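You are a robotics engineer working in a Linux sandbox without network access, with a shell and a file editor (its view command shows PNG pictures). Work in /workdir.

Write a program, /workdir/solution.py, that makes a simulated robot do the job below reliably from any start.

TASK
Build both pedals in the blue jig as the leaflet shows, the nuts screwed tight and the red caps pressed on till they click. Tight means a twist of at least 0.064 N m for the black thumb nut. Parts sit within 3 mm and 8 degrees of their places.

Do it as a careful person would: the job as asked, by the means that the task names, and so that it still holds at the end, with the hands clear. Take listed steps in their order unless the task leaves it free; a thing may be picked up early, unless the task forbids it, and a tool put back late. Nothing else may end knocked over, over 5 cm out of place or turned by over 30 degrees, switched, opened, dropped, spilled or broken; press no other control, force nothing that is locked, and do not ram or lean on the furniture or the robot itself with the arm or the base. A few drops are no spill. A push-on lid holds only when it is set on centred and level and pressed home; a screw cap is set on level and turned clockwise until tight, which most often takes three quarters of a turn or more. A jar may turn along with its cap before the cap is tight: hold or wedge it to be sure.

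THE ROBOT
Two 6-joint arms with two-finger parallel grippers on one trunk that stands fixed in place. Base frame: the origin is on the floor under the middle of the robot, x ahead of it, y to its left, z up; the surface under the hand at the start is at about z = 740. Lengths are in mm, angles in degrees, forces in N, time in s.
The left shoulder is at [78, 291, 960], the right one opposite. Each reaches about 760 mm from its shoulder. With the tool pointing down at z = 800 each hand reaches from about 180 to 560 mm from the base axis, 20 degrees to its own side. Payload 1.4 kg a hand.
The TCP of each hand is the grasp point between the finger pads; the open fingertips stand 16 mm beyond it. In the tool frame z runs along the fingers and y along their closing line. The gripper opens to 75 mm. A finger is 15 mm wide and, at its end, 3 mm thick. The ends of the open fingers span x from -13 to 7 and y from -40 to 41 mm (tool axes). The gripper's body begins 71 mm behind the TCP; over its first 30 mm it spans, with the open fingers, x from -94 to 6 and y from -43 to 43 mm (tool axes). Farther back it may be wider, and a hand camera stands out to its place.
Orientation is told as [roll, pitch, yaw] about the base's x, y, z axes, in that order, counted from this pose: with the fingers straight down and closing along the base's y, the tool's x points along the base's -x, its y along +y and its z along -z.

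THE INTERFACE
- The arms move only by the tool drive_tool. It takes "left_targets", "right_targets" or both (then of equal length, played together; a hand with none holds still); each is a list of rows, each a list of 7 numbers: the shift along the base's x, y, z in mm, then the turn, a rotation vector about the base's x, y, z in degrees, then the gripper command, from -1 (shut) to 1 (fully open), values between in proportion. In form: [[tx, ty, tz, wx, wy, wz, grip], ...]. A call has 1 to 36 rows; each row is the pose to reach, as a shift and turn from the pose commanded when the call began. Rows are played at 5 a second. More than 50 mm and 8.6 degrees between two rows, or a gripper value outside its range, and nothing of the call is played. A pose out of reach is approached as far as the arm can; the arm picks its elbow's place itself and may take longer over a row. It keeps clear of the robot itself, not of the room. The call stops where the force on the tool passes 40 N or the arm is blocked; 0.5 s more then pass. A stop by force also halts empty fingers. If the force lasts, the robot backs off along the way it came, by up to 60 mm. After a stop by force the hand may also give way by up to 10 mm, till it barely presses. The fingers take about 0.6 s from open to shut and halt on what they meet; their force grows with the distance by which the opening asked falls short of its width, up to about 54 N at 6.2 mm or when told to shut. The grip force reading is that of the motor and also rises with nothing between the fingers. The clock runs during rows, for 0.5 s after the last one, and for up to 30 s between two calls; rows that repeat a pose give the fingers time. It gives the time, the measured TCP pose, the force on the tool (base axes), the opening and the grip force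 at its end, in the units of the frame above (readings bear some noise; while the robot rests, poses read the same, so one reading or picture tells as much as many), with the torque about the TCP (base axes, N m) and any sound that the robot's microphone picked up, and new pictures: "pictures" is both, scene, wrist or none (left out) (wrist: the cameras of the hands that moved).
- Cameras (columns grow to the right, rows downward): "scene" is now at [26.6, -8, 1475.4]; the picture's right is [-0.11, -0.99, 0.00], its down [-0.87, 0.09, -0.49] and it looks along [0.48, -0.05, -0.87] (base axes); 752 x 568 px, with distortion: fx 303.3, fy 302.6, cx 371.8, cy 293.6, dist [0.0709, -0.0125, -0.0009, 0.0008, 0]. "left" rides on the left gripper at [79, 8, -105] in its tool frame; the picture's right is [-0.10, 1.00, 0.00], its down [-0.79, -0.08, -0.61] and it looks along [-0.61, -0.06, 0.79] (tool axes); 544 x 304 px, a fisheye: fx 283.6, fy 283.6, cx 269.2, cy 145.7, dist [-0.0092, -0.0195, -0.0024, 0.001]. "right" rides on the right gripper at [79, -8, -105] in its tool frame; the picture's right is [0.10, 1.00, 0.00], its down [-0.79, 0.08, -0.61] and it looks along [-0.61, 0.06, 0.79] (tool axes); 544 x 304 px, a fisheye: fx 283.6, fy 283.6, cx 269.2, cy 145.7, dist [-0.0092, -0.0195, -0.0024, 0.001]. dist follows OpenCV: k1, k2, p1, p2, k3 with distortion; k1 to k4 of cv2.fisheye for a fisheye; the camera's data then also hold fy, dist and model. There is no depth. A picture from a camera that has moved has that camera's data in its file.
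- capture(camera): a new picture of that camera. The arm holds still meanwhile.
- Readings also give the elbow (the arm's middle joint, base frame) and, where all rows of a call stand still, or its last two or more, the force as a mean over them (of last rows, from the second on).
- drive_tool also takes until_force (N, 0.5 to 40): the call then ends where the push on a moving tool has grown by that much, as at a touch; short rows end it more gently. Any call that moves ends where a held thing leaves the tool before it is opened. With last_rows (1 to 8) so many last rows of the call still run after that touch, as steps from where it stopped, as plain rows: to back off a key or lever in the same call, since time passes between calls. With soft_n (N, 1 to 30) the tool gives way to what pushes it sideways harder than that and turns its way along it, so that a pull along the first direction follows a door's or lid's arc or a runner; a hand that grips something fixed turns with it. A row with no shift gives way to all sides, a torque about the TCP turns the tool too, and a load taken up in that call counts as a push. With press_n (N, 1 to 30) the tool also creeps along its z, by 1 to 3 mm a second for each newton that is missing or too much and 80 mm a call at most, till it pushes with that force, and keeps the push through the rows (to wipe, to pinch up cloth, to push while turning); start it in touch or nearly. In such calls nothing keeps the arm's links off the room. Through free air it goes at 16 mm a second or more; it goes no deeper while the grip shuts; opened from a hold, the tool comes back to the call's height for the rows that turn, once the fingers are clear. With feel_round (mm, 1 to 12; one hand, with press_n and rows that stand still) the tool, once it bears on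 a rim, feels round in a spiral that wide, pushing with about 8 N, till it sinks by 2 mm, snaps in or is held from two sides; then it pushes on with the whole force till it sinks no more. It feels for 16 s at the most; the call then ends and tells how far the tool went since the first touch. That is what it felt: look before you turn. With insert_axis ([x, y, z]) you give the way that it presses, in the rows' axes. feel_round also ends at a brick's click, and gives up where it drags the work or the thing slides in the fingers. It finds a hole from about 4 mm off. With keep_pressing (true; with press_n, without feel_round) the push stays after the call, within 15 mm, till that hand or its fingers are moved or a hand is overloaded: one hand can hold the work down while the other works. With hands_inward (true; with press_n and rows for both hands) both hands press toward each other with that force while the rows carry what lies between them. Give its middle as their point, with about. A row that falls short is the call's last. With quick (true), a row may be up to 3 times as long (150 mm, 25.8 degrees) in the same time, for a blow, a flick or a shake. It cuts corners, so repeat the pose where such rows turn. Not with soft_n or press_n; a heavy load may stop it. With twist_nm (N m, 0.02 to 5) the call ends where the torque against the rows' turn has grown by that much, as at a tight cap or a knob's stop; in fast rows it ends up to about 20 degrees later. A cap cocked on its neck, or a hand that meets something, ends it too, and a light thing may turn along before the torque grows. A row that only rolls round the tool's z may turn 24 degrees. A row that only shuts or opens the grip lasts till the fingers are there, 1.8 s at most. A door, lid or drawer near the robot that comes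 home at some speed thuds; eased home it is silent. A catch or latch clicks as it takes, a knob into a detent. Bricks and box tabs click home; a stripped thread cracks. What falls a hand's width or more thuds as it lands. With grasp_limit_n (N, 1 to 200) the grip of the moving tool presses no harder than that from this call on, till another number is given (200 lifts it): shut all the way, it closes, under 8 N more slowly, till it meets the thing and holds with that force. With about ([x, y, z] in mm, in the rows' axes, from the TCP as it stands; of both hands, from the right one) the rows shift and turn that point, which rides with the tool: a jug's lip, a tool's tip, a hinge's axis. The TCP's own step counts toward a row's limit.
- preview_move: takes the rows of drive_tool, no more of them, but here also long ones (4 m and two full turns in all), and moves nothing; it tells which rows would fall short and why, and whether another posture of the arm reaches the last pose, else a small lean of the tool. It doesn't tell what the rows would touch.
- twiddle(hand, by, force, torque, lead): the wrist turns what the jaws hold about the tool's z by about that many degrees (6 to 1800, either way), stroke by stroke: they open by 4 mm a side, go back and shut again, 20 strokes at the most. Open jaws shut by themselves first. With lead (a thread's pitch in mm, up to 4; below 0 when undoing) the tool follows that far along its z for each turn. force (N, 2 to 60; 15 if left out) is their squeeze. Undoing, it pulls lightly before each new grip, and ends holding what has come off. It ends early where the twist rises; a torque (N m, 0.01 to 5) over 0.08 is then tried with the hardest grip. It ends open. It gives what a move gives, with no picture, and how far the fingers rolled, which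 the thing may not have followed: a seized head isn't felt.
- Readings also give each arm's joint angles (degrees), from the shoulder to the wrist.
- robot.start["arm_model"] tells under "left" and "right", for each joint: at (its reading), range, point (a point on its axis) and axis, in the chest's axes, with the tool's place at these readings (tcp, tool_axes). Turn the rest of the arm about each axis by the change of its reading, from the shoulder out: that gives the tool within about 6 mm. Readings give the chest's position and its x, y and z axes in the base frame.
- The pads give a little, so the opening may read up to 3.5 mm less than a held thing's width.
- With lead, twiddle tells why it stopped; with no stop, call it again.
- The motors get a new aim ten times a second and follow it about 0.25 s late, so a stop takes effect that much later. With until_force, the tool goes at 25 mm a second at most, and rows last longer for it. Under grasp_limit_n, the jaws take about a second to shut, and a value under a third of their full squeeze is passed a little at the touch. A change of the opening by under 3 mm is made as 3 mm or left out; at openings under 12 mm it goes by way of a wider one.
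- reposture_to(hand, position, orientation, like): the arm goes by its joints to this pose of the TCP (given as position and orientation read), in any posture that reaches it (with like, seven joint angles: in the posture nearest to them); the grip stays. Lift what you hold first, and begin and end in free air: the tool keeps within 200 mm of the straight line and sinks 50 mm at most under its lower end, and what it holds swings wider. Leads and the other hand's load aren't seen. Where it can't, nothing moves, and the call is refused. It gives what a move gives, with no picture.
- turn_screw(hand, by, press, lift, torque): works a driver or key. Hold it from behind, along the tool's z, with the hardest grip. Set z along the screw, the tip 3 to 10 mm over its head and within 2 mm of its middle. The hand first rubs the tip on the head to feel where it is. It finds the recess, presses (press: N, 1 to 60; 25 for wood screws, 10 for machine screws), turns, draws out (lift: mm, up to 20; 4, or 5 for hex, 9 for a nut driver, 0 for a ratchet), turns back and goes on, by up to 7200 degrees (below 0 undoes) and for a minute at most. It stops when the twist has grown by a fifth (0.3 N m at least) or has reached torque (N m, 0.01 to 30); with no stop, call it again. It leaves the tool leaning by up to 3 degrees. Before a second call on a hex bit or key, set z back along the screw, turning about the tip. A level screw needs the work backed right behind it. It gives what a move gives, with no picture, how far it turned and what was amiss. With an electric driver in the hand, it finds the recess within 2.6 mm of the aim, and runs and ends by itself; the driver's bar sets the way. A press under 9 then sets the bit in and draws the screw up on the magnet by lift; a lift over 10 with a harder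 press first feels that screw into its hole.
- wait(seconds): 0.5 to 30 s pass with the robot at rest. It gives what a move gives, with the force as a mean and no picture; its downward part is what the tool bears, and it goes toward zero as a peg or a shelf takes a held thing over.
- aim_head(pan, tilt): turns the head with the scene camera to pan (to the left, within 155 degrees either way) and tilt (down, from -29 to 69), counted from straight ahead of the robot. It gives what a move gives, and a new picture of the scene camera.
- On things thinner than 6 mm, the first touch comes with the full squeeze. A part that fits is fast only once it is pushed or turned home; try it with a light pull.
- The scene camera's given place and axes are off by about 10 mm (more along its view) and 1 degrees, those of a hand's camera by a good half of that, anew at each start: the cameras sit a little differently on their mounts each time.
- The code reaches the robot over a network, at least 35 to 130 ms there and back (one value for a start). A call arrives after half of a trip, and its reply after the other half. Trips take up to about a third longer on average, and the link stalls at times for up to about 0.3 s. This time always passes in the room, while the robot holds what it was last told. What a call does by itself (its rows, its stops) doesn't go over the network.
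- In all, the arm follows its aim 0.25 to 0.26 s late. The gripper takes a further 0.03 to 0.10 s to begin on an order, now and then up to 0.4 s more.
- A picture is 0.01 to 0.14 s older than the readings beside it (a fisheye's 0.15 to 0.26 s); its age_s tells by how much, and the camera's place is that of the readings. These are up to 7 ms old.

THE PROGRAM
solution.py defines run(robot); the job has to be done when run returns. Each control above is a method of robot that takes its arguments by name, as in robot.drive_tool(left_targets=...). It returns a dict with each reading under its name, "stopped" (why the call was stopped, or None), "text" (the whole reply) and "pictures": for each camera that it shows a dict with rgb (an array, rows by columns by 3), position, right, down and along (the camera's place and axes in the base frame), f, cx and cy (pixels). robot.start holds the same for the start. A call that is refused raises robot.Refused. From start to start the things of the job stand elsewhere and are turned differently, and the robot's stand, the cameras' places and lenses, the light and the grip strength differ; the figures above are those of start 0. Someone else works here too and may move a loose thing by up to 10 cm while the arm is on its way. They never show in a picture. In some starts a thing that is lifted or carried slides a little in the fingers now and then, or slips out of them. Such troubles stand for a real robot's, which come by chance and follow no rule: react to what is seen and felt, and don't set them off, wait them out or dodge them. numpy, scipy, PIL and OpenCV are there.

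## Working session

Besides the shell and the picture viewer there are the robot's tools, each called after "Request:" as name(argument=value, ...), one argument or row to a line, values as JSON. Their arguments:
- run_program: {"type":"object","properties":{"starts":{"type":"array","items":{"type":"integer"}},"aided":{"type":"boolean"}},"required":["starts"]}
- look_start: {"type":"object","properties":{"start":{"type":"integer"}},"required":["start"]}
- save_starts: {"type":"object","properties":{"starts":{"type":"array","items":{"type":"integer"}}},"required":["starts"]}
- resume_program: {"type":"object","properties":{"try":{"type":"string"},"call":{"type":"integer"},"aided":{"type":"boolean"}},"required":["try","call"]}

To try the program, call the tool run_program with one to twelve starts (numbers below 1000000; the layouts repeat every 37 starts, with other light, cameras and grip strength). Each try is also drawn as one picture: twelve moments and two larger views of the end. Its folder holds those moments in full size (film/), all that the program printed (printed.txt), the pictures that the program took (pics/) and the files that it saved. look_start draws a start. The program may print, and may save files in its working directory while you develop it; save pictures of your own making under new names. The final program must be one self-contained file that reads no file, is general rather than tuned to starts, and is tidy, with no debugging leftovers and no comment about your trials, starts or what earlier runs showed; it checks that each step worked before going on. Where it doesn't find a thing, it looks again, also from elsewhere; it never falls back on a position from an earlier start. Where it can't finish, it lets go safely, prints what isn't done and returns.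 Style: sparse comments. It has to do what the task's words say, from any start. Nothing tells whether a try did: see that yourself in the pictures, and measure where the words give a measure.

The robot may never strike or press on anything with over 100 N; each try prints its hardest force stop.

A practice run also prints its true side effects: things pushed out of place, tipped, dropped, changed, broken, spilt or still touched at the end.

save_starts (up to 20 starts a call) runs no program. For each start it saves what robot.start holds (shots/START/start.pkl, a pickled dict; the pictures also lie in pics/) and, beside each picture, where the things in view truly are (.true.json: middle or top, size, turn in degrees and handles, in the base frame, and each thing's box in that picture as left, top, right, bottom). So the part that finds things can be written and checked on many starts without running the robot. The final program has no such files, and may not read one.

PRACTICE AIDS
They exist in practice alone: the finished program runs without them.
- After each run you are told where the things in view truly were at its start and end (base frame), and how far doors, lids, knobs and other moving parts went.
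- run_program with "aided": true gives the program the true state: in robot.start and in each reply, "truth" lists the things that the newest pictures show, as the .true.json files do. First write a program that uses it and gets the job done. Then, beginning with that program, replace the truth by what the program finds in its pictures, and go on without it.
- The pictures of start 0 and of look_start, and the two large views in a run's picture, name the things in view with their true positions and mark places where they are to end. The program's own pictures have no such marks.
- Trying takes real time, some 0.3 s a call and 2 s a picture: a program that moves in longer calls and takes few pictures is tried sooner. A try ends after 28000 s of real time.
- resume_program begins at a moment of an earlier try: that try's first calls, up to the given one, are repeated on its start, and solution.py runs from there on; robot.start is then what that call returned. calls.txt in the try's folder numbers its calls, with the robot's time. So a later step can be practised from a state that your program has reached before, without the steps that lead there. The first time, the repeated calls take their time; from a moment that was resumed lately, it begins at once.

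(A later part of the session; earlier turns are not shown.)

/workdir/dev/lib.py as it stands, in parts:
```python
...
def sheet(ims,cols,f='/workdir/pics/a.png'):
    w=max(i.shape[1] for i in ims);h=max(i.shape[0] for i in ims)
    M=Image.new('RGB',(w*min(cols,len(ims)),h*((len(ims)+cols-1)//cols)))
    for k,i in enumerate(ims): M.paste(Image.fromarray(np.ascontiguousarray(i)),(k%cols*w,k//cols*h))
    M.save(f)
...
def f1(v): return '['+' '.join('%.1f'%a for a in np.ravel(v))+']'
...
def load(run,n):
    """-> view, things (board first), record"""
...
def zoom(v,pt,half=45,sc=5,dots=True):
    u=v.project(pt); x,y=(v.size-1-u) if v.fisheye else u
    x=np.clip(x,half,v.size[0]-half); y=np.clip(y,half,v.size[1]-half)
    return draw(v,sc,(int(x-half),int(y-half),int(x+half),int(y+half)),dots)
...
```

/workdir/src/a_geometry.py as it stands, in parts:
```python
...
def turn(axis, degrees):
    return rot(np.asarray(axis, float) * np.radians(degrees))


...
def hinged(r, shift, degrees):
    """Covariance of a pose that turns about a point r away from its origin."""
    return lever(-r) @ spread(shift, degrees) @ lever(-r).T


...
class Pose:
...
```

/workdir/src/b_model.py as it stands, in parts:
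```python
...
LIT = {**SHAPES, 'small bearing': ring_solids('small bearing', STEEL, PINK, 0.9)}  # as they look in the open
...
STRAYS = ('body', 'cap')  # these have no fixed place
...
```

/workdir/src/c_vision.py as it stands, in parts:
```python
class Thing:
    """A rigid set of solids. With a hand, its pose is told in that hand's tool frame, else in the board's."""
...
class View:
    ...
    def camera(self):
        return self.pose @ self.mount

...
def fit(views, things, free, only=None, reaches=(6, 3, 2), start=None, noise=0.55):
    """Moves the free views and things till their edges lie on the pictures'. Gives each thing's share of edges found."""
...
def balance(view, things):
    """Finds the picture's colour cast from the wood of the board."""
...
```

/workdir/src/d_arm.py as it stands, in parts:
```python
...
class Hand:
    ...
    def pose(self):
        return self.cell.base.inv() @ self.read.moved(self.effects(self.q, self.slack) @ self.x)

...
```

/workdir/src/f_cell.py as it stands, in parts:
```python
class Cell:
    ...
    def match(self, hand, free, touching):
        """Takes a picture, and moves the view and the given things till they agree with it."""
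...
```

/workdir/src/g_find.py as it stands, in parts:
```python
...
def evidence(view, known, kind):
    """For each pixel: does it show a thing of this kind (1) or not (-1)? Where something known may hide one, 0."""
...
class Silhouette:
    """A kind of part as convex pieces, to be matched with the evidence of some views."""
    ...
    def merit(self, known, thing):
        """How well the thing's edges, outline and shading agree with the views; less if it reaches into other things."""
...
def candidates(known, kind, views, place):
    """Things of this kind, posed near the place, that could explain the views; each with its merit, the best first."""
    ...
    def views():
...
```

```bash
cd /workdir; cat src/f_cell.py; cat src/b_model.py
```

```text
class Cell:
    """The workplace as the robot knows it."""

    def __init__(self, robot):
        self.robot, self.mishaps = robot, (Trouble, robot.Refused, ValueError)
        self.base, self.clicked = Pose((350, 0, TABLE_HEIGHT + THICKNESS)), False
        self.hands = [Hand(self, side) for side in ('left', 'right')]
        self.board = Thing('board', board_solids())
        self.bench, self.shelf = Thing('bench', bench_solids()), Thing('shelf', [box((-150, 146), (-480, 480), (800, 841), FINGER, False)])
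        shoulders = [Turned([(0, 840), (72, 840), (72, 1100), (0, 1100)], FINGER, hand.arm.points[0]) for hand in self.hands]
        self.trunk = Thing('trunk', [box((-150, 167), (-500, 500), (779, 862), FINGER)] + shoulders)
        self.parts = [Part(kind, place) for kind, place in HOMES] + [Part(kind) for kind in STRAYS for _ in range(2)]
        self.adrift = True
        self.settle(self.base)
        for hand in self.hands:
            hand.calibrate(robot.start['pictures'][hand.side])

    def settle(self, base):
        self.base = base
        self.shelf.pose = self.trunk.pose = base.inv()

    def scene(self):
        return [self.board] + [part for part in self.parts if part.trusted]

    def obstacles(self, *but):
        """What stands about; a part that is not found yet could be anywhere."""
        hazes = {min(part.skin[:, 2].max() + 10, 90) for part in self.parts if not part.trusted}
        standing = [thing for thing in self.scene() if thing not in but and thing.hand is None]
        return [self.bench, self.trunk] + standing + [Thing('haze', [box(*AREA.T, (0, top), OTHER)]) for top in sorted(hazes)[-1:]]

    def park(self, hand):
        if not hand.parked:
            side = np.sign(hand.arm.points[0, 1])
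            place = 270, side * min(390, 480 + side * self.base.p[1]), TABLE_HEIGHT + 260
            self.move(hand, hand.frame.inv() @ Pose(place, attitude(10 * side, 5)), FULL_GAP)
            hand.parked = True

    def travel(self, hand, goal, gap=None):
        self.park(next(other for other in self.hands if other is not hand))
        self.move(hand, goal, gap)

    def move(self, hand, goal, gap=None):
        """Takes a hand through free air to a pose; the fingers go to `gap` on the way."""
        bulk = hand.shape(hand.opening if hand.load is None else max(hand.gap, 0))
        if hand.load is not None:
            bulk, gap = bulk.carrying(hand.load, hand.load.pose), None
        elif gap is not None:
            bulk = Bulk(bulk.blocks + hand.shape(gap).blocks) if abs(gap - hand.opening) > 1 else bulk
        room = Room(self.obstacles())
        if gap is not None and room.clearance(hand.pose, bulk) < 2:
            self.move(hand, goal)
            reply = hand.drive([goal], gap, dwell=3)
        else:
            reply = hand.drive(free_path(hand, goal, room, bulk), gap, pace=30)
        if not reply['stopped'] and 4.5 < np.linalg.norm(hand.lag) < 40:
            reply = hand.drive([goal], trim=0.7)
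        if reply['stopped'] or np.linalg.norm(hand.pose.p - goal.p) > 15:
            raise Trouble('the %s hand did not get through: %s' % (hand.side, reply['stopped']))

    def match(self, hand, free, touching):
        """Takes a picture, and moves the view and the given things till they agree with it."""
        view, scene = hand.view(), self.scene()
        items = [view, *free]
        expected, poses, cov = view.pose, [item.pose for item in items], view.cov
        start, results = [expected] + [thing.rest for thing in free], []

        def quality(reaches):
            share = fit([view], scene, items, reaches=reaches, start=start)
            return self.board.found if self.board.shown > 40 else share + 0.1

        for widen in (0, 1):
            view.cov, view.widened = cov + widen * spread(8, 1.5) + touching * spread(1, 0.3), widen
            restore(items, poses)
            if np.sqrt(np.trace(view.cov[:3, :3])) > 3.5:
                search(view, scene + view.riders, view, only=[thing for thing in scene if thing.hand is None])
            balance(view, scene)
            view.quality = quality((6, 3, 2))
            results.append((view.quality - 0.1 * widen, [item.pose for item in items]))
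            if view.quality > 0.65:
                break
        if widen and results[0][0] > results[1][0]:
            view.cov, view.widened = cov, 0
            restore(items, results[0][1])
            view.quality = quality((2,))
        note('look', hand, view, expected, view.quality, free, poses[1:]) #DEV
        view.good = view.quality > 0.48 and len(view.miss) > 25
        if not view.good:
            restore(items, poses)
        return view

    def look(self, hand, *free, learn=True):
        """Corrects the hand's pose and those of the given things from a picture; after a surprise, from a second one."""
        poses = [thing.pose for thing in free]
        for last in (False, True):
            view = self.match(hand, free, not learn)
            unseen = [thing for thing in free if thing.done and thing.shown > 60 and thing.found < 0.3]
            restore(unseen, [thing.rest for thing in unseen])
            if last or not learn or view.good and not unseen and np.linalg.norm(view.pose.p - hand.pose.p) < 4:
                break
            restore(free, poses)
            hand.hear(self.robot.wait(seconds=1))
            say('    again') #DEV
        if view.quality < 0.3 and self.board.shown > 150:
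            self.adrift = True
            raise Trouble('the board is not where it was')
        if view.good and learn:
            hand.P[19:22, 19:22] += view.widened * 25 * np.eye(3)
            hand.learn(view.pose, view.fitted + spread(0.2, 0.06) / 2)
            for part in self.scene()[1:]:
                if part.shown > 25 and part.hand is None and not part.done:
                    part.misses = part.misses + 1 if part.found < 0.1 else 0
                    if part.misses: say('    missing?', part.kind, f1(part.pose.p), part.shown, '%.2f' % part.found, part.misses) #DEV
        return view


def restore(items, poses):
    for item, pose in zip(items, poses):
        item.pose = pose


# Shapes, in mm. The board's frame starts on its top, in the middle of the row of rings; x points to the jig.
(OTHER, WOOD, MAT, BLUE, SOCKET, WHITE, STAND, GREEN, BRASS, STEEL, MIRROR, ALLOY, DARK, RED, AMBER, BLACK, ROSE,
 PINK, MAROON, DUSK, FINGER) = range(21)
COLOURS = np.array([  # lit from above, and on an upright face
    [(120, 120, 120), (120, 120, 120)],
    [(195, 165, 118), (95, 78, 48)],
    [(102, 120, 95), (70, 84, 64)],
    [(58, 95, 118), (50, 64, 66)],
    [(12, 25, 33), (12, 25, 33)],
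    [(225, 218, 195), (135, 126, 110)],
    [(140, 108, 68), (58, 39, 19)],
    [(36, 105, 52), (22, 62, 32)],
    [(190, 145, 45), (125, 82, 17)],
    [(160, 151, 140), (112, 96, 72)],
    [(95, 92, 86), (72, 66, 56)],
    [(150, 145, 132), (108, 98, 80)],
    [(35, 32, 28), (35, 32, 28)],
    [(190, 44, 36), (155, 33, 26)],
    [(255, 175, 90), (180, 95, 28)],
    [(72, 67, 58), (26, 21, 15)],
    [(78, 18, 16), (78, 18, 16)],
    [(185, 125, 112), (150, 70, 62)],
    [(55, 10, 8), (55, 10, 8)],
    [(90, 50, 50), (60, 13, 9)],
    [(45, 42, 38), (38, 34, 29)]], float)

TABLE_HEIGHT = 740.0
THICKNESS = 12.0
BOARD_X, BOARD_Y = (-41.7, 216.5), (-314.0, 314.0)
AREA = np.array([(-115, -410), (390, 410)])  # where parts may lie
JIG_X, JIG_TOP, SOCKET_Y = 149.8, 20.0, 64.0
STAND_TOP = 10.0
RINGS = {  # place in the row, radius, bore, height, radius of its stand
    'large bearing': (45, 10.6, 6.0, 7.0, 9.0),
    'bush': (100, 6.5, 3.7, 8.0, 5.6),
    'seal': (155, 11.5, 6.1, 4.0, 9.5),
    'small bearing': (210, 8.5, 3.65, 6.0, 7.0),
    'nut': (265, 8.1, 3.55, 11.0, 6.5)}
CHANNEL_Y = 36.9
CAP = [(0, 25, MAROON), (10.8, 25, MAROON), (10.8, 0), (13, 0), (13, 22), (10, 27), (0, 27)]
POST = [(10.75, JIG_TOP), (16.9, JIG_TOP), (16.9, 42), (13.3, 42), (10.75, 37)]


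def pillar(radius, top, at):
    return Turned([(0, 0), (radius, 0), (radius, top), (0, top)], STAND, at)


def board_solids():
    outline = [(JIG_X + a * (31.7 - u), b * (124.7 - v)) for a in (1, -1) for b in (1, -1) for u, v in ((0, 3), (3, 0))]
    solids = [box(BOARD_X, BOARD_Y, (-THICKNESS, 0), WOOD), box((-90, 370), (-365, 365), (-22, -11.2), MAT, False),
              prism(outline, (0, JIG_TOP), BLUE)]
    for s in (1, -1):
        solids.append(prism(hexagon(17.4, JIG_X, s * SOCKET_Y), (JIG_TOP - 0.3, JIG_TOP + 0.02), SOCKET))
        solids += [Block([(JIG_X + a * x, s * SOCKET_Y + b * y, z) for x, z in POST for y in (32, 42)], WHITE)
                   for a in (1, -1) for b in (1, -1)]
        solids += [pillar(ring[4], STAND_TOP, (0, s * ring[0])) for ring in RINGS.values()]
        solids += [box((76.5, 99.5), (s * y - 8, s * y + 8), (0, 18.2), STAND) for y in (165, 220)]
        solids.append(pillar(13.9, 12.9, (102.9, s * 280)))
        solids.append(Turned([(0, 0), (12.8, 0), (12.8, 4), (9.7, 4), (9.7, 9.2), (0, 9.2)], STAND, (179.7, s * 214.8)))
    return solids


def bench_solids():
    """The bench, and the room beside and behind the mat that the hands stay out of."""
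    spans = [((-115, 700), (-620, 620), (-60, -THICKNESS)), ((345, 700), (-620, 620), (-60, 45)), ((420, 700), (-620, 620), (-60, 400))]
    for s in (1, -1):
        spans += [((-115, 700), (s * 425, s * 620), (-60, 25)), ((-300, 700), (s * 575, s * 800), (-60, 600))]
    return [box(*span, OTHER, False) for span in spans]


def ring_solids(kind, stuff, face=None, rim=1.3):
    _, r, bore, h, _ = RINGS[kind]
    foot, top = ([(bore + 1.3, 0, face), (r - rim, 0)], [(r - rim, h, face), (bore + 1.3, h)]) if face else ([], [])
    return [Turned([(bore, 0), *foot, (r, 0), (r, h), *top, (bore, h, DARK if face else stuff), (bore, 0)], stuff)]


def body_solids():
    solids = [Turned([(10.8, 0), (12.9, 0), (12.9, 9.1), (10.1, 11.7), (10.1, 62.1), (12.9, 64.3), (12.9, 76), (10.4, 76),
                      (10.4, 80), (8.65, 80, DARK), (8.65, 74, DARK), (6.6, 74, DARK), (6.6, 7), (10.8, 7), (10.8, 0)], ALLOY)]
    for s in (1, -1):
        solids += [box((-6.55, 6.55), (s * 10, s * 30.1), z, ALLOY) for z in ((6.8, 12.5), (57.1, 63.1))]
        solids.append(box((-9.65, 9.65), (s * 30.1, s * 33.1), (4, 65.8), ALLOY))
        for a in (1, -1):
            solids.append(box((a * 7.3, a * 9.65), (s * 33.1, s * 40.7), (4, 65.8), ALLOY))
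            solids.append(box((a * 5.1, a * 9.65), (s * 40.7, s * 43.15), (4, 65.8), ALLOY))
    return solids + [box((-7.3, 7.3), (s * 33.1, s * 40.7), (14, 65.7), DARK, False) for s in (1, -1)]


SHAPES = {
    'spindle': [prism(hexagon(17.1), (11.3, 20), MIRROR),
                Turned([(0, 0), (6.5, 0), (6.5, 11.3), (0, 11.3)], MIRROR),
                Turned([(0, 20), (5.85, 20), (5.85, 32), (5, 34), (3.5, 94), (3.5, 111), (3, 111), (3, 120), (0, 120)], MIRROR)],
    'seal': ring_solids('seal', GREEN),
    'large bearing': ring_solids('large bearing', STEEL, DARK),
    'body': body_solids(),
    'small bearing': ring_solids('small bearing', STEEL, ROSE, 0.9),
    'bush': ring_solids('bush', BRASS),
    'nut': ring_solids('nut', BLACK),
    'cap': [Turned(CAP, RED)],
    'reflector': [box((-6.85, 6.85), (-3.3, 3.3), (0, 59.7), AMBER)]}
SHADED = {'cap': [Turned(CAP, DUSK)],  # as they look between the fingers
          'reflector': SHAPES['reflector'] + [box((-6.85, 6.85), (-3.3, 3.3), (59.6, 59.75), BLACK, False)]}
LIT = {**SHAPES, 'small bearing': ring_solids('small bearing', STEEL, PINK, 0.9)}  # as they look in the open
PATTERNED = ('small bearing',)  # its face shows rings too fine to count as edges
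GLARING, GLARE = ('reflector',), 0.4  # its outline may show wider by about so many pixels
STRAYS = ('body', 'cap')  # these have no fixed place

HOMES = ([(kind, (0, s * ring[0], STAND_TOP)) for kind, ring in RINGS.items() for s in (1, -1)]
         + [('reflector', (88, s * y, 0)) for y in (165, 220) for s in (1, -1)]
         + [('spindle', (102.9, s * 280, 2)) for s in (1, -1)])


def finger_blocks(gap, slack=0.0):
    tip = [(6.3, 0, 14), (6.3, 2.8, 14), (-5.7, -0.15, 14), (-5.7, 2.5, 14)]
    middle = [(6.4, 0, -13.2), (6.4, 7.55, -13.2), (-29.4, 0.6, -13.2), (-29.4, 2.5 + 4 * slack, -13.2)]
    root = [(6.6, 0, -45.2), (6.6, 20.7, -45.2), (-58.9, 2.9, -45.2), (-58.9, 4.5 + 14 * slack, -45.2)]
    blocks = []
    for s in (1, -1):
        blocks += [Block((np.array(corners) + Y * gap / 2) * (1, s, 1), FINGER) for corners in (tip + middle, middle + root)]
        blocks.append(box((-90, 6.6 + slack), (s * gap / 2, s * (gap / 2 + 24 + slack)), (-61 - 9 * slack, -45.2), FINGER, False))
    return blocks


def finger_solids(gap):
    return finger_blocks(gap) + [box((-94, 6.5), (gap / 2 - 36, gap / 2 + 23), (-69, -57), FINGER, False),
                                 box((-94, 4), (-43, 43), (-101, -70), FINGER, False)]


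def hand_solids(gap, lens):
    """The room that a hand takes, in its tool frame."""
    camera = [lens @ (x, y, z) for x in (-13, 13) for y in (-13, 13) for z in (-23, 2)]
    bar = [np.add(end, (0, y, z)) for end in ((0, 0, -110), lens @ (0, 0, -12)) for y in (-6, 6) for z in (-6, 6)]
    return finger_blocks(gap, 1) + [box((-95, 7), (-44, 44), (-101, -69), FINGER), box((-90, 0), (-45, 45), (-270, -101), FINGER),
                                    Block(camera, FINGER), Block(bar, FINGER)]
```

```bash
cd /workdir; grep -h "inspect" runs/030_start*/log.txt runs/031_start*/log.txt 2>/dev/null | wc -l; ls runs | tail -5; ls runs/031_start247 | head -20; cat lg.sh
```

```text
290
031_start237
031_start247
031_start248
031_start254
031_start255
calls.txt
film
film.png
log.txt
look_000.pkl
look_001.pkl
look_002.pkl
look_003.pkl
look_004.pkl
look_005.pkl
look_006.pkl
look_007.pkl
look_008.pkl
look_009.pkl
look_010.pkl
look_011.pkl
look_012.pkl
look_013.pkl
look_014.pkl
look_015.pkl
#!/bin/bash
# lg.sh run_start [from-call to-call] : compact log
f=/workdir/runs/$1/log.txt
if [ -z "$2" ]; then grep -v -E '^  #|^    miss |checkpoint|^pick|^  shut|^later|^  STOP|  raised|  hunt|missing\?' $f | sed -E 's/ gap [0-9.]+ F/ F/; s/ to\[[-0-9. ]*\]//; s/ r[0-9]+\)/)/' | cut -c1-150
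else awk -v a=$2 -v b=$3 '{ if (match($0,/[ (]c[0-9]+ /)) c=substr($0,RSTART+2,RLENGTH-3)+0; if (c>=a && c<=b) print }' $f | cut -c1-185; fi
```

```bash
cd /workdir; grep -n -E "inspect|hunt|TROUBLE" runs/031_start247/log.txt | cut -c1-170 | head -90
```

```text
8:  hunt body [('0.38', '[259.0 186.0]')]
13:  inspect body [259.0 186.0 -2.0] -> [232.0 185.4 -8.6] [0.2 -0.1 1.0] merit 0.64 (0.48 0.53 0.08) lead 0.50
14:  hunt body [('0.34', '[249.0 -162.0]')]
19:  inspect body [249.0 -162.0 -2.0] -> [229.5 -170.6 1.7] [1.0 0.1 -0.0] merit 0.50 (0.54 0.58 0.19) lead 0.14
20:  hunt cap [('0.41', '[235.0 -44.0]'), ('0.39', '[233.0 80.0]'), ('0.26', '[257.0 406.0]')]
23:  inspect cap [235.0 -44.0 -2.0] -> [240.8 -45.0 -12.2] [-0.0 0.0 1.0] merit 1.18 (0.98 0.73 0.12) lead 0.48
24:  hunt cap [('0.26', '[257.0 406.0]'), ('0.18', '[319.0 294.0]'), ('0.16', '[227.0 86.0]')]
27:  inspect cap [257.0 406.0 -2.0] -> [270.1 403.3 2.3] [-0.7 0.7 -0.0] merit 0.54 (0.28 0.67 0.07) lead 0.12
30:  inspect cap [319.0 294.0 -2.0] -> [322.8 269.4 -5.6] [-0.2 -0.2 0.9] merit 0.05 (0.03 0.53 0.15) lead 0.05
33:  inspect cap [227.0 86.0 -2.0] -> [244.6 80.2 -2.3] [-0.9 -0.1 0.5] merit -0.03 (0.44 0.46 0.33) lead 0.26
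35:  hunt cap [('0.37', '[237.0 80.0]'), ('0.35', '[-13.0 -380.0]'), ('0.33', '[43.0 -386.0]')]
37:  inspect cap [-13.0 -380.0 -2.0] -> [-0.5 -441.0 -6.7] [-0.7 0.6 0.3] merit 0.54 (0.15 0.72 0.02) lead 0.02
39:  inspect cap [-10.4 -432.1 -2.0] -> [-12.3 -437.9 2.1] [-0.4 0.7 0.6] merit 0.56 (0.23 0.61 0.02) lead 0.10
41:  inspect cap [43.0 -386.0 -2.0] -> [68.8 -432.4 0.2] [-1.0 0.1 0.1] merit 0.44 (0.09 0.72 0.04) lead 0.02
43:  inspect cap [54.8 -430.8 1.3] -> [95.9 -424.1 4.7] [-1.0 0.0 -0.3] merit 0.33 (0.02 0.61 0.03) lead 0.01
46:  inspect cap [82.3 -424.0 0.8] -> [109.0 -421.4 -5.9] [-0.5 -0.8 0.2] merit 0.33 (0.03 0.57 0.02) lead 0.03
48:  hunt cap [('0.40', '[235.0 78.0]'), ('0.26', '[159.0 350.0]'), ('0.24', '[239.0 378.0]')]
50:  inspect cap [159.0 350.0 -2.0] -> [144.3 332.2 -1.1] [0.6 0.8 0.1] merit -0.61 (0.00 -0.79 0.03) lead 0.17
52:  inspect cap [239.0 378.0 -2.0] -> [279.9 406.7 4.0] [-0.9 0.3 -0.2] merit 0.53 (0.22 0.68 0.05) lead 0.11
54:  hunt cap [('0.22', '[117.0 -112.0]'), ('0.15', '[105.0 -198.0]')]
56:  inspect cap [117.0 -112.0 10.0] -> [81.1 -171.7 38.5] [-0.2 0.8 -0.5] merit -0.36 (0.02 -0.22 0.07) lead 0.28
58:  inspect cap [105.0 -198.0 10.0] -> [95.1 -206.7 12.7] [-0.5 -0.9 0.1] merit -0.35 (0.00 -0.19 0.11) lead 0.04
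60:  hunt cap [('0.47', '[231.0 86.0]'), ('0.43', '[-5.0 -360.0]'), ('0.30', '[289.0 286.0]')]
62:  inspect cap [289.0 286.0 -2.0] -> [332.8 266.8 10.4] [-0.9 0.1 -0.5] merit 0.15 (0.03 0.54 0.10) lead 0.04
64:  inspect cap [320.6 268.2 3.3] -> [341.3 270.8 -7.1] [-0.2 -0.1 1.0] merit 0.07 (0.06 0.56 0.16) lead 0.13
66:  inspect cap [338.0 269.7 6.6] -> [366.5 296.9 5.1] [0.0 -1.0 0.0] merit 0.17 (0.08 0.55 0.12) lead 0.05
68:  hunt cap [('0.37', '[137.0 -358.0]'), ('0.23', '[-5.0 -362.0]'), ('0.08', '[87.0 -206.0]')]
70:  inspect cap [137.0 -358.0 -2.0] -> [94.4 -414.7 -31.0] [-0.2 0.1 1.0] merit 0.45 (0.00 0.75 0.00) lead 0.08
72:  inspect cap [91.5 -412.9 -17.3] -> [137.4 -407.8 4.2] [0.1 -0.9 0.4] merit 0.37 (0.08 0.77 0.09) lead 0.04
74:  inspect cap [138.9 -420.9 9.2] -> [163.2 -414.3 12.0] [-0.8 -0.5 -0.3] merit 0.46 (0.14 0.70 0.05) lead 0.06
76:  hunt cap [('0.43', '[233.0 84.0]'), ('0.41', '[-1.0 -364.0]'), ('0.13', '[299.0 212.0]')]
78:  inspect cap [299.0 212.0 -2.0] -> [344.3 192.8 18.7] [-0.9 0.1 -0.4] merit 0.27 (0.08 0.54 0.07) lead 0.00
80:  inspect cap [331.3 193.7 13.1] -> [391.7 191.2 10.8] [-0.8 -0.3 -0.5] merit 0.13 (0.03 0.57 0.12) lead 0.03
82:  inspect cap [380.2 186.9 3.9] -> [404.5 173.8 6.6] [-0.1 1.0 -0.2] merit 0.27 (0.13 0.56 0.10) lead 0.15
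84:  hunt cap [('0.45', '[233.0 74.0]'), ('0.23', '[381.0 272.0]'), ('0.18', '[89.0 -196.0]')]
86:  inspect cap [381.0 272.0 -2.0] -> [367.5 239.2 -8.8] [-0.2 -0.2 1.0] merit 0.28 (0.23 0.54 0.14) lead 0.01
90:  inspect cap [364.5 236.3 4.7] -> [383.5 212.5 -0.0] [-0.4 0.9 -0.0] merit 0.13 (0.08 0.42 0.10) lead 0.07
92:  inspect cap [377.2 225.2 -0.5] -> [377.9 200.5 2.2] [-0.3 0.9 0.0] merit 0.10 (0.09 0.44 0.13) lead 0.24
94:  hunt cap [('0.49', '[231.0 88.0]'), ('0.25', '[285.0 402.0]'), ('0.16', '[291.0 242.0]')]
96:  inspect cap [285.0 402.0 -2.0] -> [294.1 395.8 0.9] [-0.1 1.0 0.1] merit 0.66 (0.35 0.69 0.05) lead 0.05
100:  inspect cap [293.1 409.8 2.2] -> [295.2 395.3 -0.5] [-0.1 1.0 0.1] merit 0.65 (0.36 0.66 0.05) lead 0.06
102:  inspect cap [293.7 409.2 1.5] -> [310.7 411.2 10.7] [-1.0 -0.2 -0.2] merit 0.62 (0.32 0.67 0.05) lead 0.14
123:  hunt cap [('0.46', '[57.0 4.0]'), ('0.41', '[235.0 78.0]'), ('0.23', '[147.0 308.0]')]
125:  inspect cap [51.0 1.1 10.0] -> [50.2 1.3 0.2] [-0.0 0.0 1.0] merit 1.13 (0.92 0.84 0.15) lead 0.53
130:TROUBLE there is no way to carry the cap (c141 t365 r488)
132:  hunt cap [('0.28', '[385.0 136.0]'), ('0.20', '[343.0 404.0]'), ('0.12', '[277.0 266.0]')]
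134:  inspect cap [297.3 407.8 -2.0] -> [341.8 424.9 0.0] [-0.5 -0.9 0.1] merit 0.59 (0.26 0.66 0.03) lead 0.01
136:  inspect cap [335.0 412.6 1.8] -> [339.1 430.2 0.8] [-0.4 -0.9 0.1] merit 0.59 (0.26 0.68 0.04) lead 0.02
138:  inspect cap [333.5 417.3 2.3] -> [339.1 430.4 0.6] [-0.4 -0.9 0.1] merit 0.59 (0.27 0.68 0.04) lead 0.06
140:  inspect cap [385.0 136.0 -2.0] -> [384.8 142.0 -13.0] [-0.2 -0.0 1.0] merit 0.43 (0.10 0.64 0.03) lead 0.06
142:  inspect cap [381.6 141.3 0.8] -> [381.7 135.3 -7.6] [-0.0 0.2 1.0] merit 0.49 (0.10 0.71 0.02) lead 0.06
144:  inspect cap [381.3 137.7 6.3] -> [385.7 136.0 -9.8] [0.0 0.2 1.0] merit 0.45 (0.08 0.70 0.03) lead 0.01
146:  inspect cap [343.0 404.0 -2.0] -> [337.5 432.4 -0.0] [-0.4 -0.9 0.2] merit 0.65 (0.34 0.66 0.04) lead 0.12
150:TROUBLE there is no way to carry the cap (c158 t423 r554)
152:  hunt cap [('0.35', '[233.0 76.0]'), ('0.21', '[341.0 408.0]'), ('0.17', '[383.0 306.0]')]
154:  inspect cap [331.2 420.0 -2.0] -> [338.6 432.1 1.3] [-0.3 -1.0 0.1] merit 0.63 (0.31 0.67 0.04) lead 0.09
156:  inspect cap [335.0 418.5 2.3] -> [315.5 402.1 8.0] [-0.3 0.9 0.1] merit 0.61 (0.31 0.73 0.07) lead 0.06
158:  inspect cap [310.8 415.4 9.8] -> [308.9 410.6 -5.3] [-0.2 -0.1 1.0] merit 0.55 (0.26 0.68 0.06) lead 0.08
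160:  inspect cap [233.0 76.0 -2.0] -> [233.0 95.6 5.3] [0.2 -1.0 -0.2] merit -0.30 (0.36 0.22 0.40) lead 0.03
162:  inspect cap [383.0 306.0 -2.0] -> [364.9 292.0 2.1] [-0.8 -0.6 0.2] merit 0.07 (0.05 0.51 0.14) lead 0.00
164:  inspect cap [353.6 284.1 5.3] -> [336.4 239.5 23.2] [0.3 -0.2 -0.9] merit 0.24 (0.11 0.61 0.12) lead 0.10
166:  inspect cap [340.5 237.3 9.8] -> [305.8 219.4 1.0] [-0.3 1.0 -0.0] merit 0.42 (0.10 0.72 0.05) lead 0.10
167:  hunt cap [('0.40', '[233.0 80.0]'), ('0.26', '[257.0 406.0]'), ('0.18', '[319.0 294.0]')]
170:  inspect cap [257.0 406.0 -2.0] -> [257.5 397.1 3.7] [0.2 1.0 0.0] merit 0.43 (0.21 0.68 0.09) lead 0.02
172:  inspect cap [260.0 411.0 3.8] -> [272.7 405.6 0.5] [-0.9 0.4 0.1] merit 0.49 (0.22 0.68 0.07) lead 0.19
175:  inspect cap [319.0 294.0 -2.0] -> [320.3 268.5 -9.1] [-0.2 -0.2 1.0] merit 0.10 (0.07 0.57 0.16) lead 0.33
177:  inspect cap [317.4 265.7 4.5] -> [329.2 269.4 -3.0] [-0.2 -0.1 1.0] merit 0.13 (0.07 0.61 0.15) lead 0.19
179:  inspect cap [326.1 268.2 10.7] -> [317.8 267.8 -9.0] [-0.2 -0.2 1.0] merit 0.11 (0.04 0.58 0.14) lead 0.04
181:  hunt cap [('0.39', '[235.0 80.0]'), ('0.34', '[-11.0 -388.0]'), ('0.18', '[133.0 -310.0]')]
183:  inspect cap [-11.0 -388.0 -2.0] -> [-1.0 -434.4 -3.8] [-0.7 0.6 0.4] merit 0.67 (0.25 0.77 0.02) lead 0.15
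185:  inspect cap [133.0 -310.0 10.0] -> [102.4 -283.8 14.1] [0.2 0.8 -0.6] merit -0.65 (0.00 -0.09 0.06) lead 0.14
187:  hunt cap [('0.40', '[235.0 78.0]'), ('0.26', '[163.0 352.0]'), ('0.24', '[237.0 378.0]')]
189:  inspect cap [163.0 352.0 -2.0] -> [139.9 328.3 -1.5] [0.8 0.7 0.1] merit -0.66 (0.05 -0.81 0.03) lead 0.21
191:  inspect cap [237.0 378.0 -2.0] -> [278.0 407.9 4.8] [-1.0 0.2 -0.2] merit 0.62 (0.31 0.67 0.05) lead 0.10
195:TROUBLE there is no way to carry the cap (c204 t545 r731)
198:  hunt cap [('0.22', '[335.0 408.0]'), ('0.21', '[297.0 302.0]'), ('0.16', '[33.0 -326.0]')]
200:  inspect cap [264.4 411.3 -2.0] -> [269.7 403.0 3.1] [-0.8 0.6 -0.0] merit 0.51 (0.21 0.71 0.07) lead 0.09
202:  inspect cap [258.4 411.6 2.5] -> [269.6 403.7 4.2] [-0.9 0.4 -0.0] merit 0.50 (0.22 0.69 0.07) lead 0.12
204:  inspect cap [335.0 408.0 -2.0] -> [299.7 413.6 -1.4] [0.0 -0.1 1.0] merit 0.51 (0.24 0.63 0.05) lead 0.00
206:  inspect cap [299.9 412.8 12.7] -> [309.6 411.6 13.8] [-0.9 -0.3 -0.4] merit 0.48 (0.20 0.62 0.05) lead 0.02
210:  inspect cap [297.1 407.2 8.7] -> [310.7 410.8 12.9] [-0.9 -0.2 -0.3] merit 0.51 (0.23 0.62 0.05) lead 0.05
212:  inspect cap [297.0 302.0 -2.0] -> [319.8 265.1 -1.6] [-0.1 1.0 0.1] merit 0.00 (0.04 0.52 0.09) lead 0.00
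214:  inspect cap [33.0 -326.0 -2.0] -> [-7.1 -406.3 4.2] [-0.4 0.9 0.0] merit -0.16 (0.01 -0.21 0.02) lead 0.01
215:  hunt cap [('0.40', '[233.0 80.0]'), ('0.26', '[257.0 406.0]'), ('0.18', '[319.0 294.0]')]
218:  inspect cap [233.0 80.0 -2.0] -> [246.1 78.7 -3.6] [-0.9 -0.1 0.5] merit -0.12 (0.45 0.45 0.32) lead 0.11
221:  inspect cap [319.0 294.0 -2.0] -> [319.5 270.2 -7.5] [-0.2 -0.2 1.0] merit 0.06 (0.03 0.58 0.16) lead 0.08
223:  inspect cap [316.9 267.4 6.1] -> [326.7 267.0 18.6] [-0.9 -0.1 -0.4] merit 0.18 (0.07 0.63 0.13) lead 0.03
225:  inspect cap [313.9 265.9 12.7] -> [325.8 271.3 -1.9] [-0.2 -0.1 1.0] merit 0.13 (0.05 0.59 0.14) lead 0.01
227:  hunt cap [('0.39', '[235.0 80.0]'), ('0.35', '[-11.0 -390.0]'), ('0.20', '[135.0 -314.0]')]
229:  inspect cap [-11.0 -390.0 -2.0] -> [1.2 -432.0 -5.6] [-0.8 0.4 0.4] merit 0.67 (0.26 0.76 0.02) lead 0.16
```

```bash
cd /workdir; cat > t57.py <<'EOF'
import re,glob,sys
import numpy as np
rows=[]
for f in sorted(glob.glob('runs/02[6-9]_start*/log.txt')+glob.glob('runs/03*_start*/log.txt')):
    L=[l for l in open(f) if 'inspect' in l or not l.startswith('  ') or 'hunt' in l]
    for i,l in enumerate(L):
        m=re.match(r'  inspect ([a-z ]+) \[(.*?)\] -> \[(.*?)\] \[(.*?)\] merit (\S+) \((\S+) (\S+) (\S+)\) lead (\S+)',l)
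        if m:
            last = i+1>=len(L) or 'inspect' not in L[i+1]
            rows.append((f.split('/')[1],m[1],m[3],m[4],*map(float,m.groups()[4:]),last))
for kind in sorted({r[1] for r in rows}):
    R=[r for r in rows if r[1]==kind and r[4]>=0.3 and r[5]>=0.3 and r[-1]]
    print(kind,len(R),'found pct',np.percentile([r[5] for r in R],[0,5,25,50]).round(2) if R else '')
    for r in sorted(R,key=lambda r:r[5])[:7]: print('   ',r)
print('rejected with found>=0.3')
for r in rows:
    if r[4]<0.3 and r[5]>=0.3: print('   ',r)
EOF
python3 t57.py | cut -c1-170
```

```text
body 136 found pct [0.39 0.42 0.52 0.58]
    ('031_start224', 'body', '238.4 294.9 1.1', '1.0 -0.0 0.0', 0.39, 0.39, 0.51, 0.15, 0.59, True)
    ('027_start113', 'body', '238.4 294.9 1.2', '1.0 0.0 0.0', 0.38, 0.41, 0.51, 0.17, 0.63, True)
    ('027_start122', 'body', '31.0 35.0 12.7', '0.5 -0.9 0.0', 0.71, 0.41, 0.75, 0.07, 0.18, True)
    ('027_start136', 'body', '30.2 -33.1 13.8', '0.5 0.9 -0.0', 0.45, 0.41, 0.59, 0.16, 0.25, True)
    ('031_start232', 'body', '158.8 -241.0 13.4', '0.0 1.0 0.0', 0.47, 0.41, 0.58, 0.15, 0.08, True)
    ('031_start232', 'body', '84.5 -18.8 12.8', '-0.9 0.5 -0.0', 0.71, 0.42, 0.76, 0.08, 0.1, True)
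    ('031_start236', 'body', '68.3 32.1 12.4', '-0.5 -0.9 0.0', 0.74, 0.42, 0.77, 0.07, 0.17, True)
cap 135 found pct [0.31 0.63 0.76 0.86]
    ('031_start247', 'cap', '278.0 407.9 4.8', '-1.0 0.2 -0.2', 0.62, 0.31, 0.67, 0.05, 0.1, True)
    ('031_start247', 'cap', '310.7 411.2 10.7', '-1.0 -0.2 -0.2', 0.62, 0.32, 0.67, 0.05, 0.14, True)
    ('031_start247', 'cap', '337.5 432.4 -0.0', '-0.4 -0.9 0.2', 0.65, 0.34, 0.66, 0.04, 0.12, True)
    ('031_start247', 'cap', '318.1 408.0 -8.6', '0.2 -0.0 1.0', 0.68, 0.36, 0.67, 0.04, 0.31, True)
    ('029_start179', 'cap', '-1.6 -323.5 0.9', '0.0 -1.0 -0.0', 0.9, 0.51, 0.85, 0.06, 0.45, True)
    ('029_start153', 'cap', '-60.8 -277.2 -12.2', '0.0 0.0 1.0', 0.51, 0.56, -0.02, 0.02, 0.17, True)
    ('031_start254', 'cap', '243.9 139.0 -2.2', '-0.6 -0.7 0.4', 0.5, 0.62, 0.51, 0.16, 0.11, True)
large bearing 1 found pct [0.55 0.55 0.55 0.55]
    ('031_start237', 'large bearing', '97.2 32.4 0.1', '0.1 0.0 1.0', 0.55, 0.55, 0.61, 0.18, 0.79, True)
nut 0 found pct 
reflector 7 found pct [0.71 0.73 0.78 0.79]
    ('029_start179', 'reflector', '269.8 106.6 -9.2', '-1.0 -0.2 0.0', 0.57, 0.71, 0.58, 0.04, 9.57, True)
    ('029_start179', 'reflector', '211.5 110.8 3.8', '1.0 -0.1 -0.2', 1.17, 0.77, 0.87, 0.05, 0.83, True)
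    ('029_start179', 'reflector', '211.9 110.5 3.7', '1.0 -0.1 -0.2', 1.16, 0.78, 0.89, 0.04, 0.74, True)
    ('029_start179', 'reflector', '268.7 104.9 -9.4', '-1.0 0.1 0.2', 1.21, 0.79, 0.87, 0.05, 0.91, True)
    ('029_start179', 'reflector', '211.3 110.8 4.1', '1.0 -0.1 -0.2', 1.21, 0.79, 0.89, 0.05, 10.21, True)
    ('027_start136', 'reflector', '42.1 3.9 0.2', '0.0 0.0 1.0', 1.29, 0.81, 0.98, 0.06, 1.19, True)
    ('031_start224', 'reflector', '46.2 -0.3 -0.0', '-0.0 0.0 1.0', 1.39, 0.85, 0.97, 0.02, 0.97, True)
rejected with found>=0.3
    ('027_start130', 'nut', '-41.6 301.9 -1.6', '-0.9 -0.0 -0.4', -0.28, 0.46, -0.69, 0.09, 0.4, False)
    ('027_start130', 'nut', '-41.5 -302.7 -3.9', '-1.0 -0.0 -0.0', -0.26, 0.34, -0.79, 0.06, 0.28, False)
    ('027_start130', 'nut', '290.1 387.3 0.7', '1.0 -0.3 -0.0', -0.5, 0.31, -0.8, 0.16, 0.13, False)
    ('027_start130', 'nut', '123.4 -316.6 2.8', '0.1 -0.9 -0.5', 0.01, 0.58, -0.68, 0.08, 0.47, True)
    ('027_start130', 'nut', '303.6 212.8 -12.6', '-0.4 -0.9 0.0', -0.57, 0.39, -0.81, 0.06, 0.27, False)
    ('027_start130', 'nut', '-41.4 251.9 -1.1', '-0.8 -0.1 -0.5', -0.48, 0.36, -0.73, 0.06, 0.31, True)
    ('031_start247', 'cap', '244.6 80.2 -2.3', '-0.9 -0.1 0.5', -0.03, 0.44, 0.46, 0.33, 0.26, True)
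    ('031_start247', 'cap', '233.0 95.6 5.3', '0.2 -1.0 -0.2', -0.3, 0.36, 0.22, 0.4, 0.03, False)
    ('031_start247', 'cap', '246.1 78.7 -3.6', '-0.9 -0.1 0.5', -0.12, 0.45, 0.45, 0.32, 0.11, False)
```

```bash
cd /workdir; sed -n 20,34p runs/031_start247/log.txt | cut -c1-190; grep -n "inspect cap \[2[23]" runs/031_start247/log.txt | cut -c1-170; cat dev/lib.py | head -80; cat t38.py
```

```text
  hunt cap [('0.41', '[235.0 -44.0]'), ('0.39', '[233.0 80.0]'), ('0.26', '[257.0 406.0]')]
  #10 c28 r 953 0.85 e[0.4 -1.1 -0.4][0.0 -0.0 -0.1]
  #11 c31 l 776 0.91 e[-0.0 -0.2 -0.0][0.2 -0.1 -0.1]
  inspect cap [235.0 -44.0 -2.0] -> [240.8 -45.0 -12.2] [-0.0 0.0 1.0] merit 1.18 (0.98 0.73 0.12) lead 0.48
  hunt cap [('0.26', '[257.0 406.0]'), ('0.18', '[319.0 294.0]'), ('0.16', '[227.0 86.0]')]
  #12 c33 l 645 0.81 e[-0.6 2.1 0.2][-0.1 0.0 0.4]
  #13 c35 l 276 0.92 e[-0.7 -0.2 1.1][-0.1 0.0 0.1]
  inspect cap [257.0 406.0 -2.0] -> [270.1 403.3 2.3] [-0.7 0.7 -0.0] merit 0.54 (0.28 0.67 0.07) lead 0.12
  #14 c37 l 645 0.78 e[-0.5 0.6 -0.9][0.0 0.1 0.2]
  #15 c39 l 478 0.85 e[0.4 0.7 -0.1][0.2 -0.1 0.1]
  inspect cap [319.0 294.0 -2.0] -> [322.8 269.4 -5.6] [-0.2 -0.2 0.9] merit 0.05 (0.03 0.53 0.15) lead 0.05
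  #16 c41 l 975 0.89 e[0.4 0.6 -0.3][0.0 -0.1 0.0]
  #17 c43 l 823 0.87 e[0.5 1.1 0.2][0.1 -0.1 -0.0]
  inspect cap [227.0 86.0 -2.0] -> [244.6 80.2 -2.3] [-0.9 -0.1 0.5] merit -0.03 (0.44 0.46 0.33) lead 0.26
  #18 c45 l 740 0.90 e[0.7 1.3 -0.9][0.1 -0.1 0.2]
23:  inspect cap [235.0 -44.0 -2.0] -> [240.8 -45.0 -12.2] [-0.0 0.0 1.0] merit 1.18 (0.98 0.73 0.12) lead 0.48
33:  inspect cap [227.0 86.0 -2.0] -> [244.6 80.2 -2.3] [-0.9 -0.1 0.5] merit -0.03 (0.44 0.46 0.33) lead 0.26
52:  inspect cap [239.0 378.0 -2.0] -> [279.9 406.7 4.0] [-0.9 0.3 -0.2] merit 0.53 (0.22 0.68 0.05) lead 0.11
160:  inspect cap [233.0 76.0 -2.0] -> [233.0 95.6 5.3] [0.2 -1.0 -0.2] merit -0.30 (0.36 0.22 0.40) lead 0.03
191:  inspect cap [237.0 378.0 -2.0] -> [278.0 407.9 4.8] [-1.0 0.2 -0.2] merit 0.62 (0.31 0.67 0.05) lead 0.10
218:  inspect cap [233.0 80.0 -2.0] -> [246.1 78.7 -3.6] [-0.9 -0.1 0.5] merit -0.12 (0.45 0.45 0.32) lead 0.11
237:  inspect cap [237.0 378.0 -2.0] -> [282.9 407.3 1.8] [-1.0 0.2 -0.2] merit 0.57 (0.29 0.63 0.05) lead 0.07
738:  inspect cap [235.0 80.0 -2.0] -> [221.7 80.6 0.1] [1.0 -0.0 0.0] merit 0.62 (0.69 0.40 0.15) lead 0.34
745:  inspect cap [235.8 80.1 -2.0] -> [221.4 81.4 0.6] [1.0 -0.1 -0.0] merit 1.02 (0.72 0.73 0.07) lead 0.42
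752:  inspect cap [235.5 80.5 -2.0] -> [221.4 81.4 0.4] [1.0 -0.1 -0.0] merit 1.03 (0.76 0.73 0.08) lead 0.48
import sys,pickle,glob,json,os,time
for _f in sorted(glob.glob('/workdir/src/[a-y]_*.py')): exec(compile(open(_f).read(),_f,'exec'))
from PIL import Image
np.set_printoptions(precision=2,suppress=True,linewidth=200)
def say(*a): pass
def note(*a): pass
def stamp(*a): return ''
class Fake:
    class Refused(Exception): pass
    def __init__(s,n): s.start=pickle.load(open(f'/workdir/shots/{n}/start.pkl','rb'))
def draw(v,sc=2,crop=None,dots=True):
    im=cv2.resize(v.rgb,None,fx=sc,fy=sc,interpolation=cv2.INTER_CUBIC)
    if dots:
      for u,n,m,w in zip(v.edges.uv,v.edges.normal,v.miss,v.weight):
        c=(0,255,0) if w>.3 and abs(m)<1 else (255,0,255) if w>.3 else (255,0,0)
        cv2.circle(im,tuple(np.round(((u+.5)*sc-.5)*8).astype(int)),9,c,-1,cv2.LINE_AA,3)
    if v.fisheye: im=im[::-1,::-1]
    if crop: im=im[int(crop[1]*sc):int(crop[3]*sc),int(crop[0]*sc):int(crop[2]*sc)]
    return np.ascontiguousarray(im)
def sheet(ims,cols,f='/workdir/pics/a.png'):
    w=max(i.shape[1] for i in ims);h=max(i.shape[0] for i in ims)
    M=Image.new('RGB',(w*min(cols,len(ims)),h*((len(ims)+cols-1)//cols)))
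    for k,i in enumerate(ims): M.paste(Image.fromarray(np.ascontiguousarray(i)),(k%cols*w,k//cols*h))
    M.save(f)
def hd(R): return round(np.degrees(np.arctan2(-R[0,1],R[1,1]))),round(np.degrees(np.arctan2(-R[2,0],-R[2,2])))
def f1(v): return '['+' '.join('%.1f'%a for a in np.ravel(v))+']'
def f6(e): return f1(e[:3])+f1(np.degrees(e[3:]))
class FH:
    pass
def rundir(n): return sorted(glob.glob('/workdir/runs/%03d_*'%n))[0] if isinstance(n,int) else '/workdir/runs/'+n
def load(run,n):
    """-> view, things (board first), record"""
    r=pickle.load(open(rundir(run)+'/look_%03d.pkl'%n,'rb'))
    f,c,d,fe=r['lens']; h=FH(); h.pose=Pose(*r['pose'])
    rgb=r['rgb'] if 'rgb' in r else cv2.imdecode(r['png'],1)
    v=View(dict(rgb=rgb,f=f[0],fy=f[1],cx=c[0],cy=c[1],dist=d,model='fisheye' if fe else ''),h.pose,Pose(*r['mount']),r['cov'],h)
    fg=Thing('fingers',finger_solids(r['gap'])); fg.hand=h; fg.trusted=False; v.riders=[fg]
    T=[Thing('board',board_solids())]
    for k,p,R,inh,tr,free,cov,p0,R0 in r['parts']:
        t=Thing(k,SHAPES[k],Pose(p,R),cov); t.hand=h if inh else None; t.trusted=tr; t.free=free; t.before=Pose(p0,R0) if free else None; T.append(t)
    T[0].free=False
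    return v,T,r
def zoom(v,pt,half=45,sc=5,dots=True):
    u=v.project(pt); x,y=(v.size-1-u) if v.fisheye else u
    x=np.clip(x,half,v.size[0]-half); y=np.clip(y,half,v.size[1]-half)
    return draw(v,sc,(int(x-half),int(y-half),int(x+half),int(y+half)),dots)
def replies(run):
    out=[]
    with open(rundir(run)+'/replies.pkl','rb') as f:
        while 1:
            try: out.append(pickle.load(f))
            except EOFError: return out
def origin(n):
    lb=[t['centre'] for c in ('scene','left','right') for t in json.load(open(f'/workdir/shots/{n%37}/pics/000_{c}.true.json'))['things'] if t['name']=='large pedal bearing']
    O=np.mean(np.unique(lb,axis=0),0); O[2]=752; return O
def true_bodies(n):
    th={tuple(t['centre']):t for c in ('scene','left','right') for t in json.load(open(f'/workdir/shots/{n%37}/pics/000_{c}.true.json'))['things'] if t['name']=='pedal body'}
    return [(np.array(k)-origin(n),t['yaw'],t['tilt']) for k,t in th.items()]
def state(run,n):
    import io
    class R: n=0; time=0; Refused=Fake.Refused
    r=R()
    class U(pickle.Unpickler):
        def persistent_load(s,p): return r if p[0]=='robot' else Fake.Refused if p[0]=='refused' else globals()[p[1]] if p[0]=='class' else SHAPES[p[1]]
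    return U(open(rundir(run)+'/state_%03d.pkl'%n,'rb')).load()[2]
def render(v,T,pt,half=30,sc=8):
    u=v.project(pt); x,y=(v.size-1-u) if v.fisheye else u
    x=int(np.clip(x,half,v.size[0]-half)-half); y=int(np.clip(y,half,v.size[1]-half)-half)
    g=np.stack(np.meshgrid(x+(np.arange(2*half*sc)+.5)/sc-.5,y+(np.arange(2*half*sc)+.5)/sc-.5),-1)
    if v.fisheye: g=v.size-1-g
    c=trace(v,T+v.riders,v.rays(g.reshape(-1,2)))[1]
    return np.clip(c,0,255).astype(np.uint8).reshape(2*half*sc,2*half*sc,3)
exec(open('/workdir/dev/lib.py').read())
def pic(run,n,pt=None,half=100,sc=2):
    v,T,r=load(run,n); balance(v,T)
    e=Edges(v,T+v.riders); v.edges=e; v.miss,w=e.find(v,2); v.weight=np.clip((w-.08)/.35,0,1)
    if pt is None: pt=v.pose@np.array([0,0,10.])
    return zoom(v,np.array(pt,float),half,sc)
if __name__=='__main__':
    half=int(sys.argv[1]); ims=[]; run=None
    for a in sys.argv[2:]:
        if 'start' in a: run=a
        else: ims.append(pic(run,int(a),None,half,200/half))
    sheet(ims,4)
```

```bash
cd /workdir; export OMP_NUM_THREADS=1; cat > t58.py <<'EOF'
exec(open('/workdir/dev/lib.py').read())
run='031_start247'
ims=[];views=[]
for n in (16,17):
    v,T,r=load(run,n); T=[t for t in T if t.trusted or t is T[0]]; balance(v,T); v.good=True
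    views.append(v)
    print(n,f1(v.camera.p),[(t.kind,f1(t.pose.p)) for t in T if t.kind in STRAYS])
    ims.append(zoom(v,np.array([235,81,0.]),60,4,False))
    e=evidence(v,T,'cap'); rgb=v.rgb
    v.rgb=np.clip(128+127*np.stack([e]*3,-1),0,255).astype(np.uint8); ims.append(zoom(v,np.array([235,81,0.]),60,4,False)); v.rgb=rgb
sheet(ims,4)
for m,t in candidates(T,'cap',views,np.array([227,86,-2.])): print('%.2f'%m,f1(t.pose.p),f1(t.pose.axis),np.round(t.parts,2),t.shown)
shape=Silhouette('cap',views,[evidence(v,T,'cap') for v in views])
t=Thing('cap',LIT['cap'],Pose((221.4,81.4,0.5),turn(Z,-4)@turn(Y,90)),hinged(Z*0,2.5,6))
fit(views,T+[t],[t],only=[t],reaches=(5,4,3,2)); print('truth',shape.merit(T,t),f1(t.pose.p),f1(t.pose.axis),t.parts)
EOF
python3 t58.py
```

```text
16 [64.9 192.4 158.1] [('body', '[232.0 185.4 -8.6]'), ('body', '[229.5 -170.6 1.7]'), ('cap', '[240.8 -45.0 -12.2]')]
17 [7.2 26.3 126.4] [('body', '[232.0 185.4 -8.6]'), ('body', '[229.5 -170.6 1.7]'), ('cap', '[240.8 -45.0 -12.2]')]
-0.02 [244.4 80.5 -2.1] [-0.9 -0.2 0.5] [0.44 0.45 0.34] 64
-0.05 [245.6 79.1 -3.1] [-0.9 -0.1 0.5] [0.49 0.44 0.32] 64
-0.29 [225.4 77.1 7.7] [0.9 0.1 -0.5] [0.35 0.46 0.41] 98
-0.31 [225.6 77.1 7.6] [0.9 0.1 -0.5] [0.36 0.46 0.42] 97
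-0.40 [231.9 65.5 6.3] [0.5 0.8 -0.3] [0.27 0.22 0.39] 115
-0.46 [236.7 64.6 -4.1] [0.1 0.9 0.3] [0.35 0.31 0.31] 82
-0.93 [236.3 89.8 7.0] [-0.2 -0.8 -0.6] [0.29 0.26 0.48] 75
truth 0.5135493617360959 [222.0 81.1 0.3] [1.0 -0.0 0.0] (0.6452368006971432, np.float32(0.32148007), np.float64(0.1622877547589357))
```

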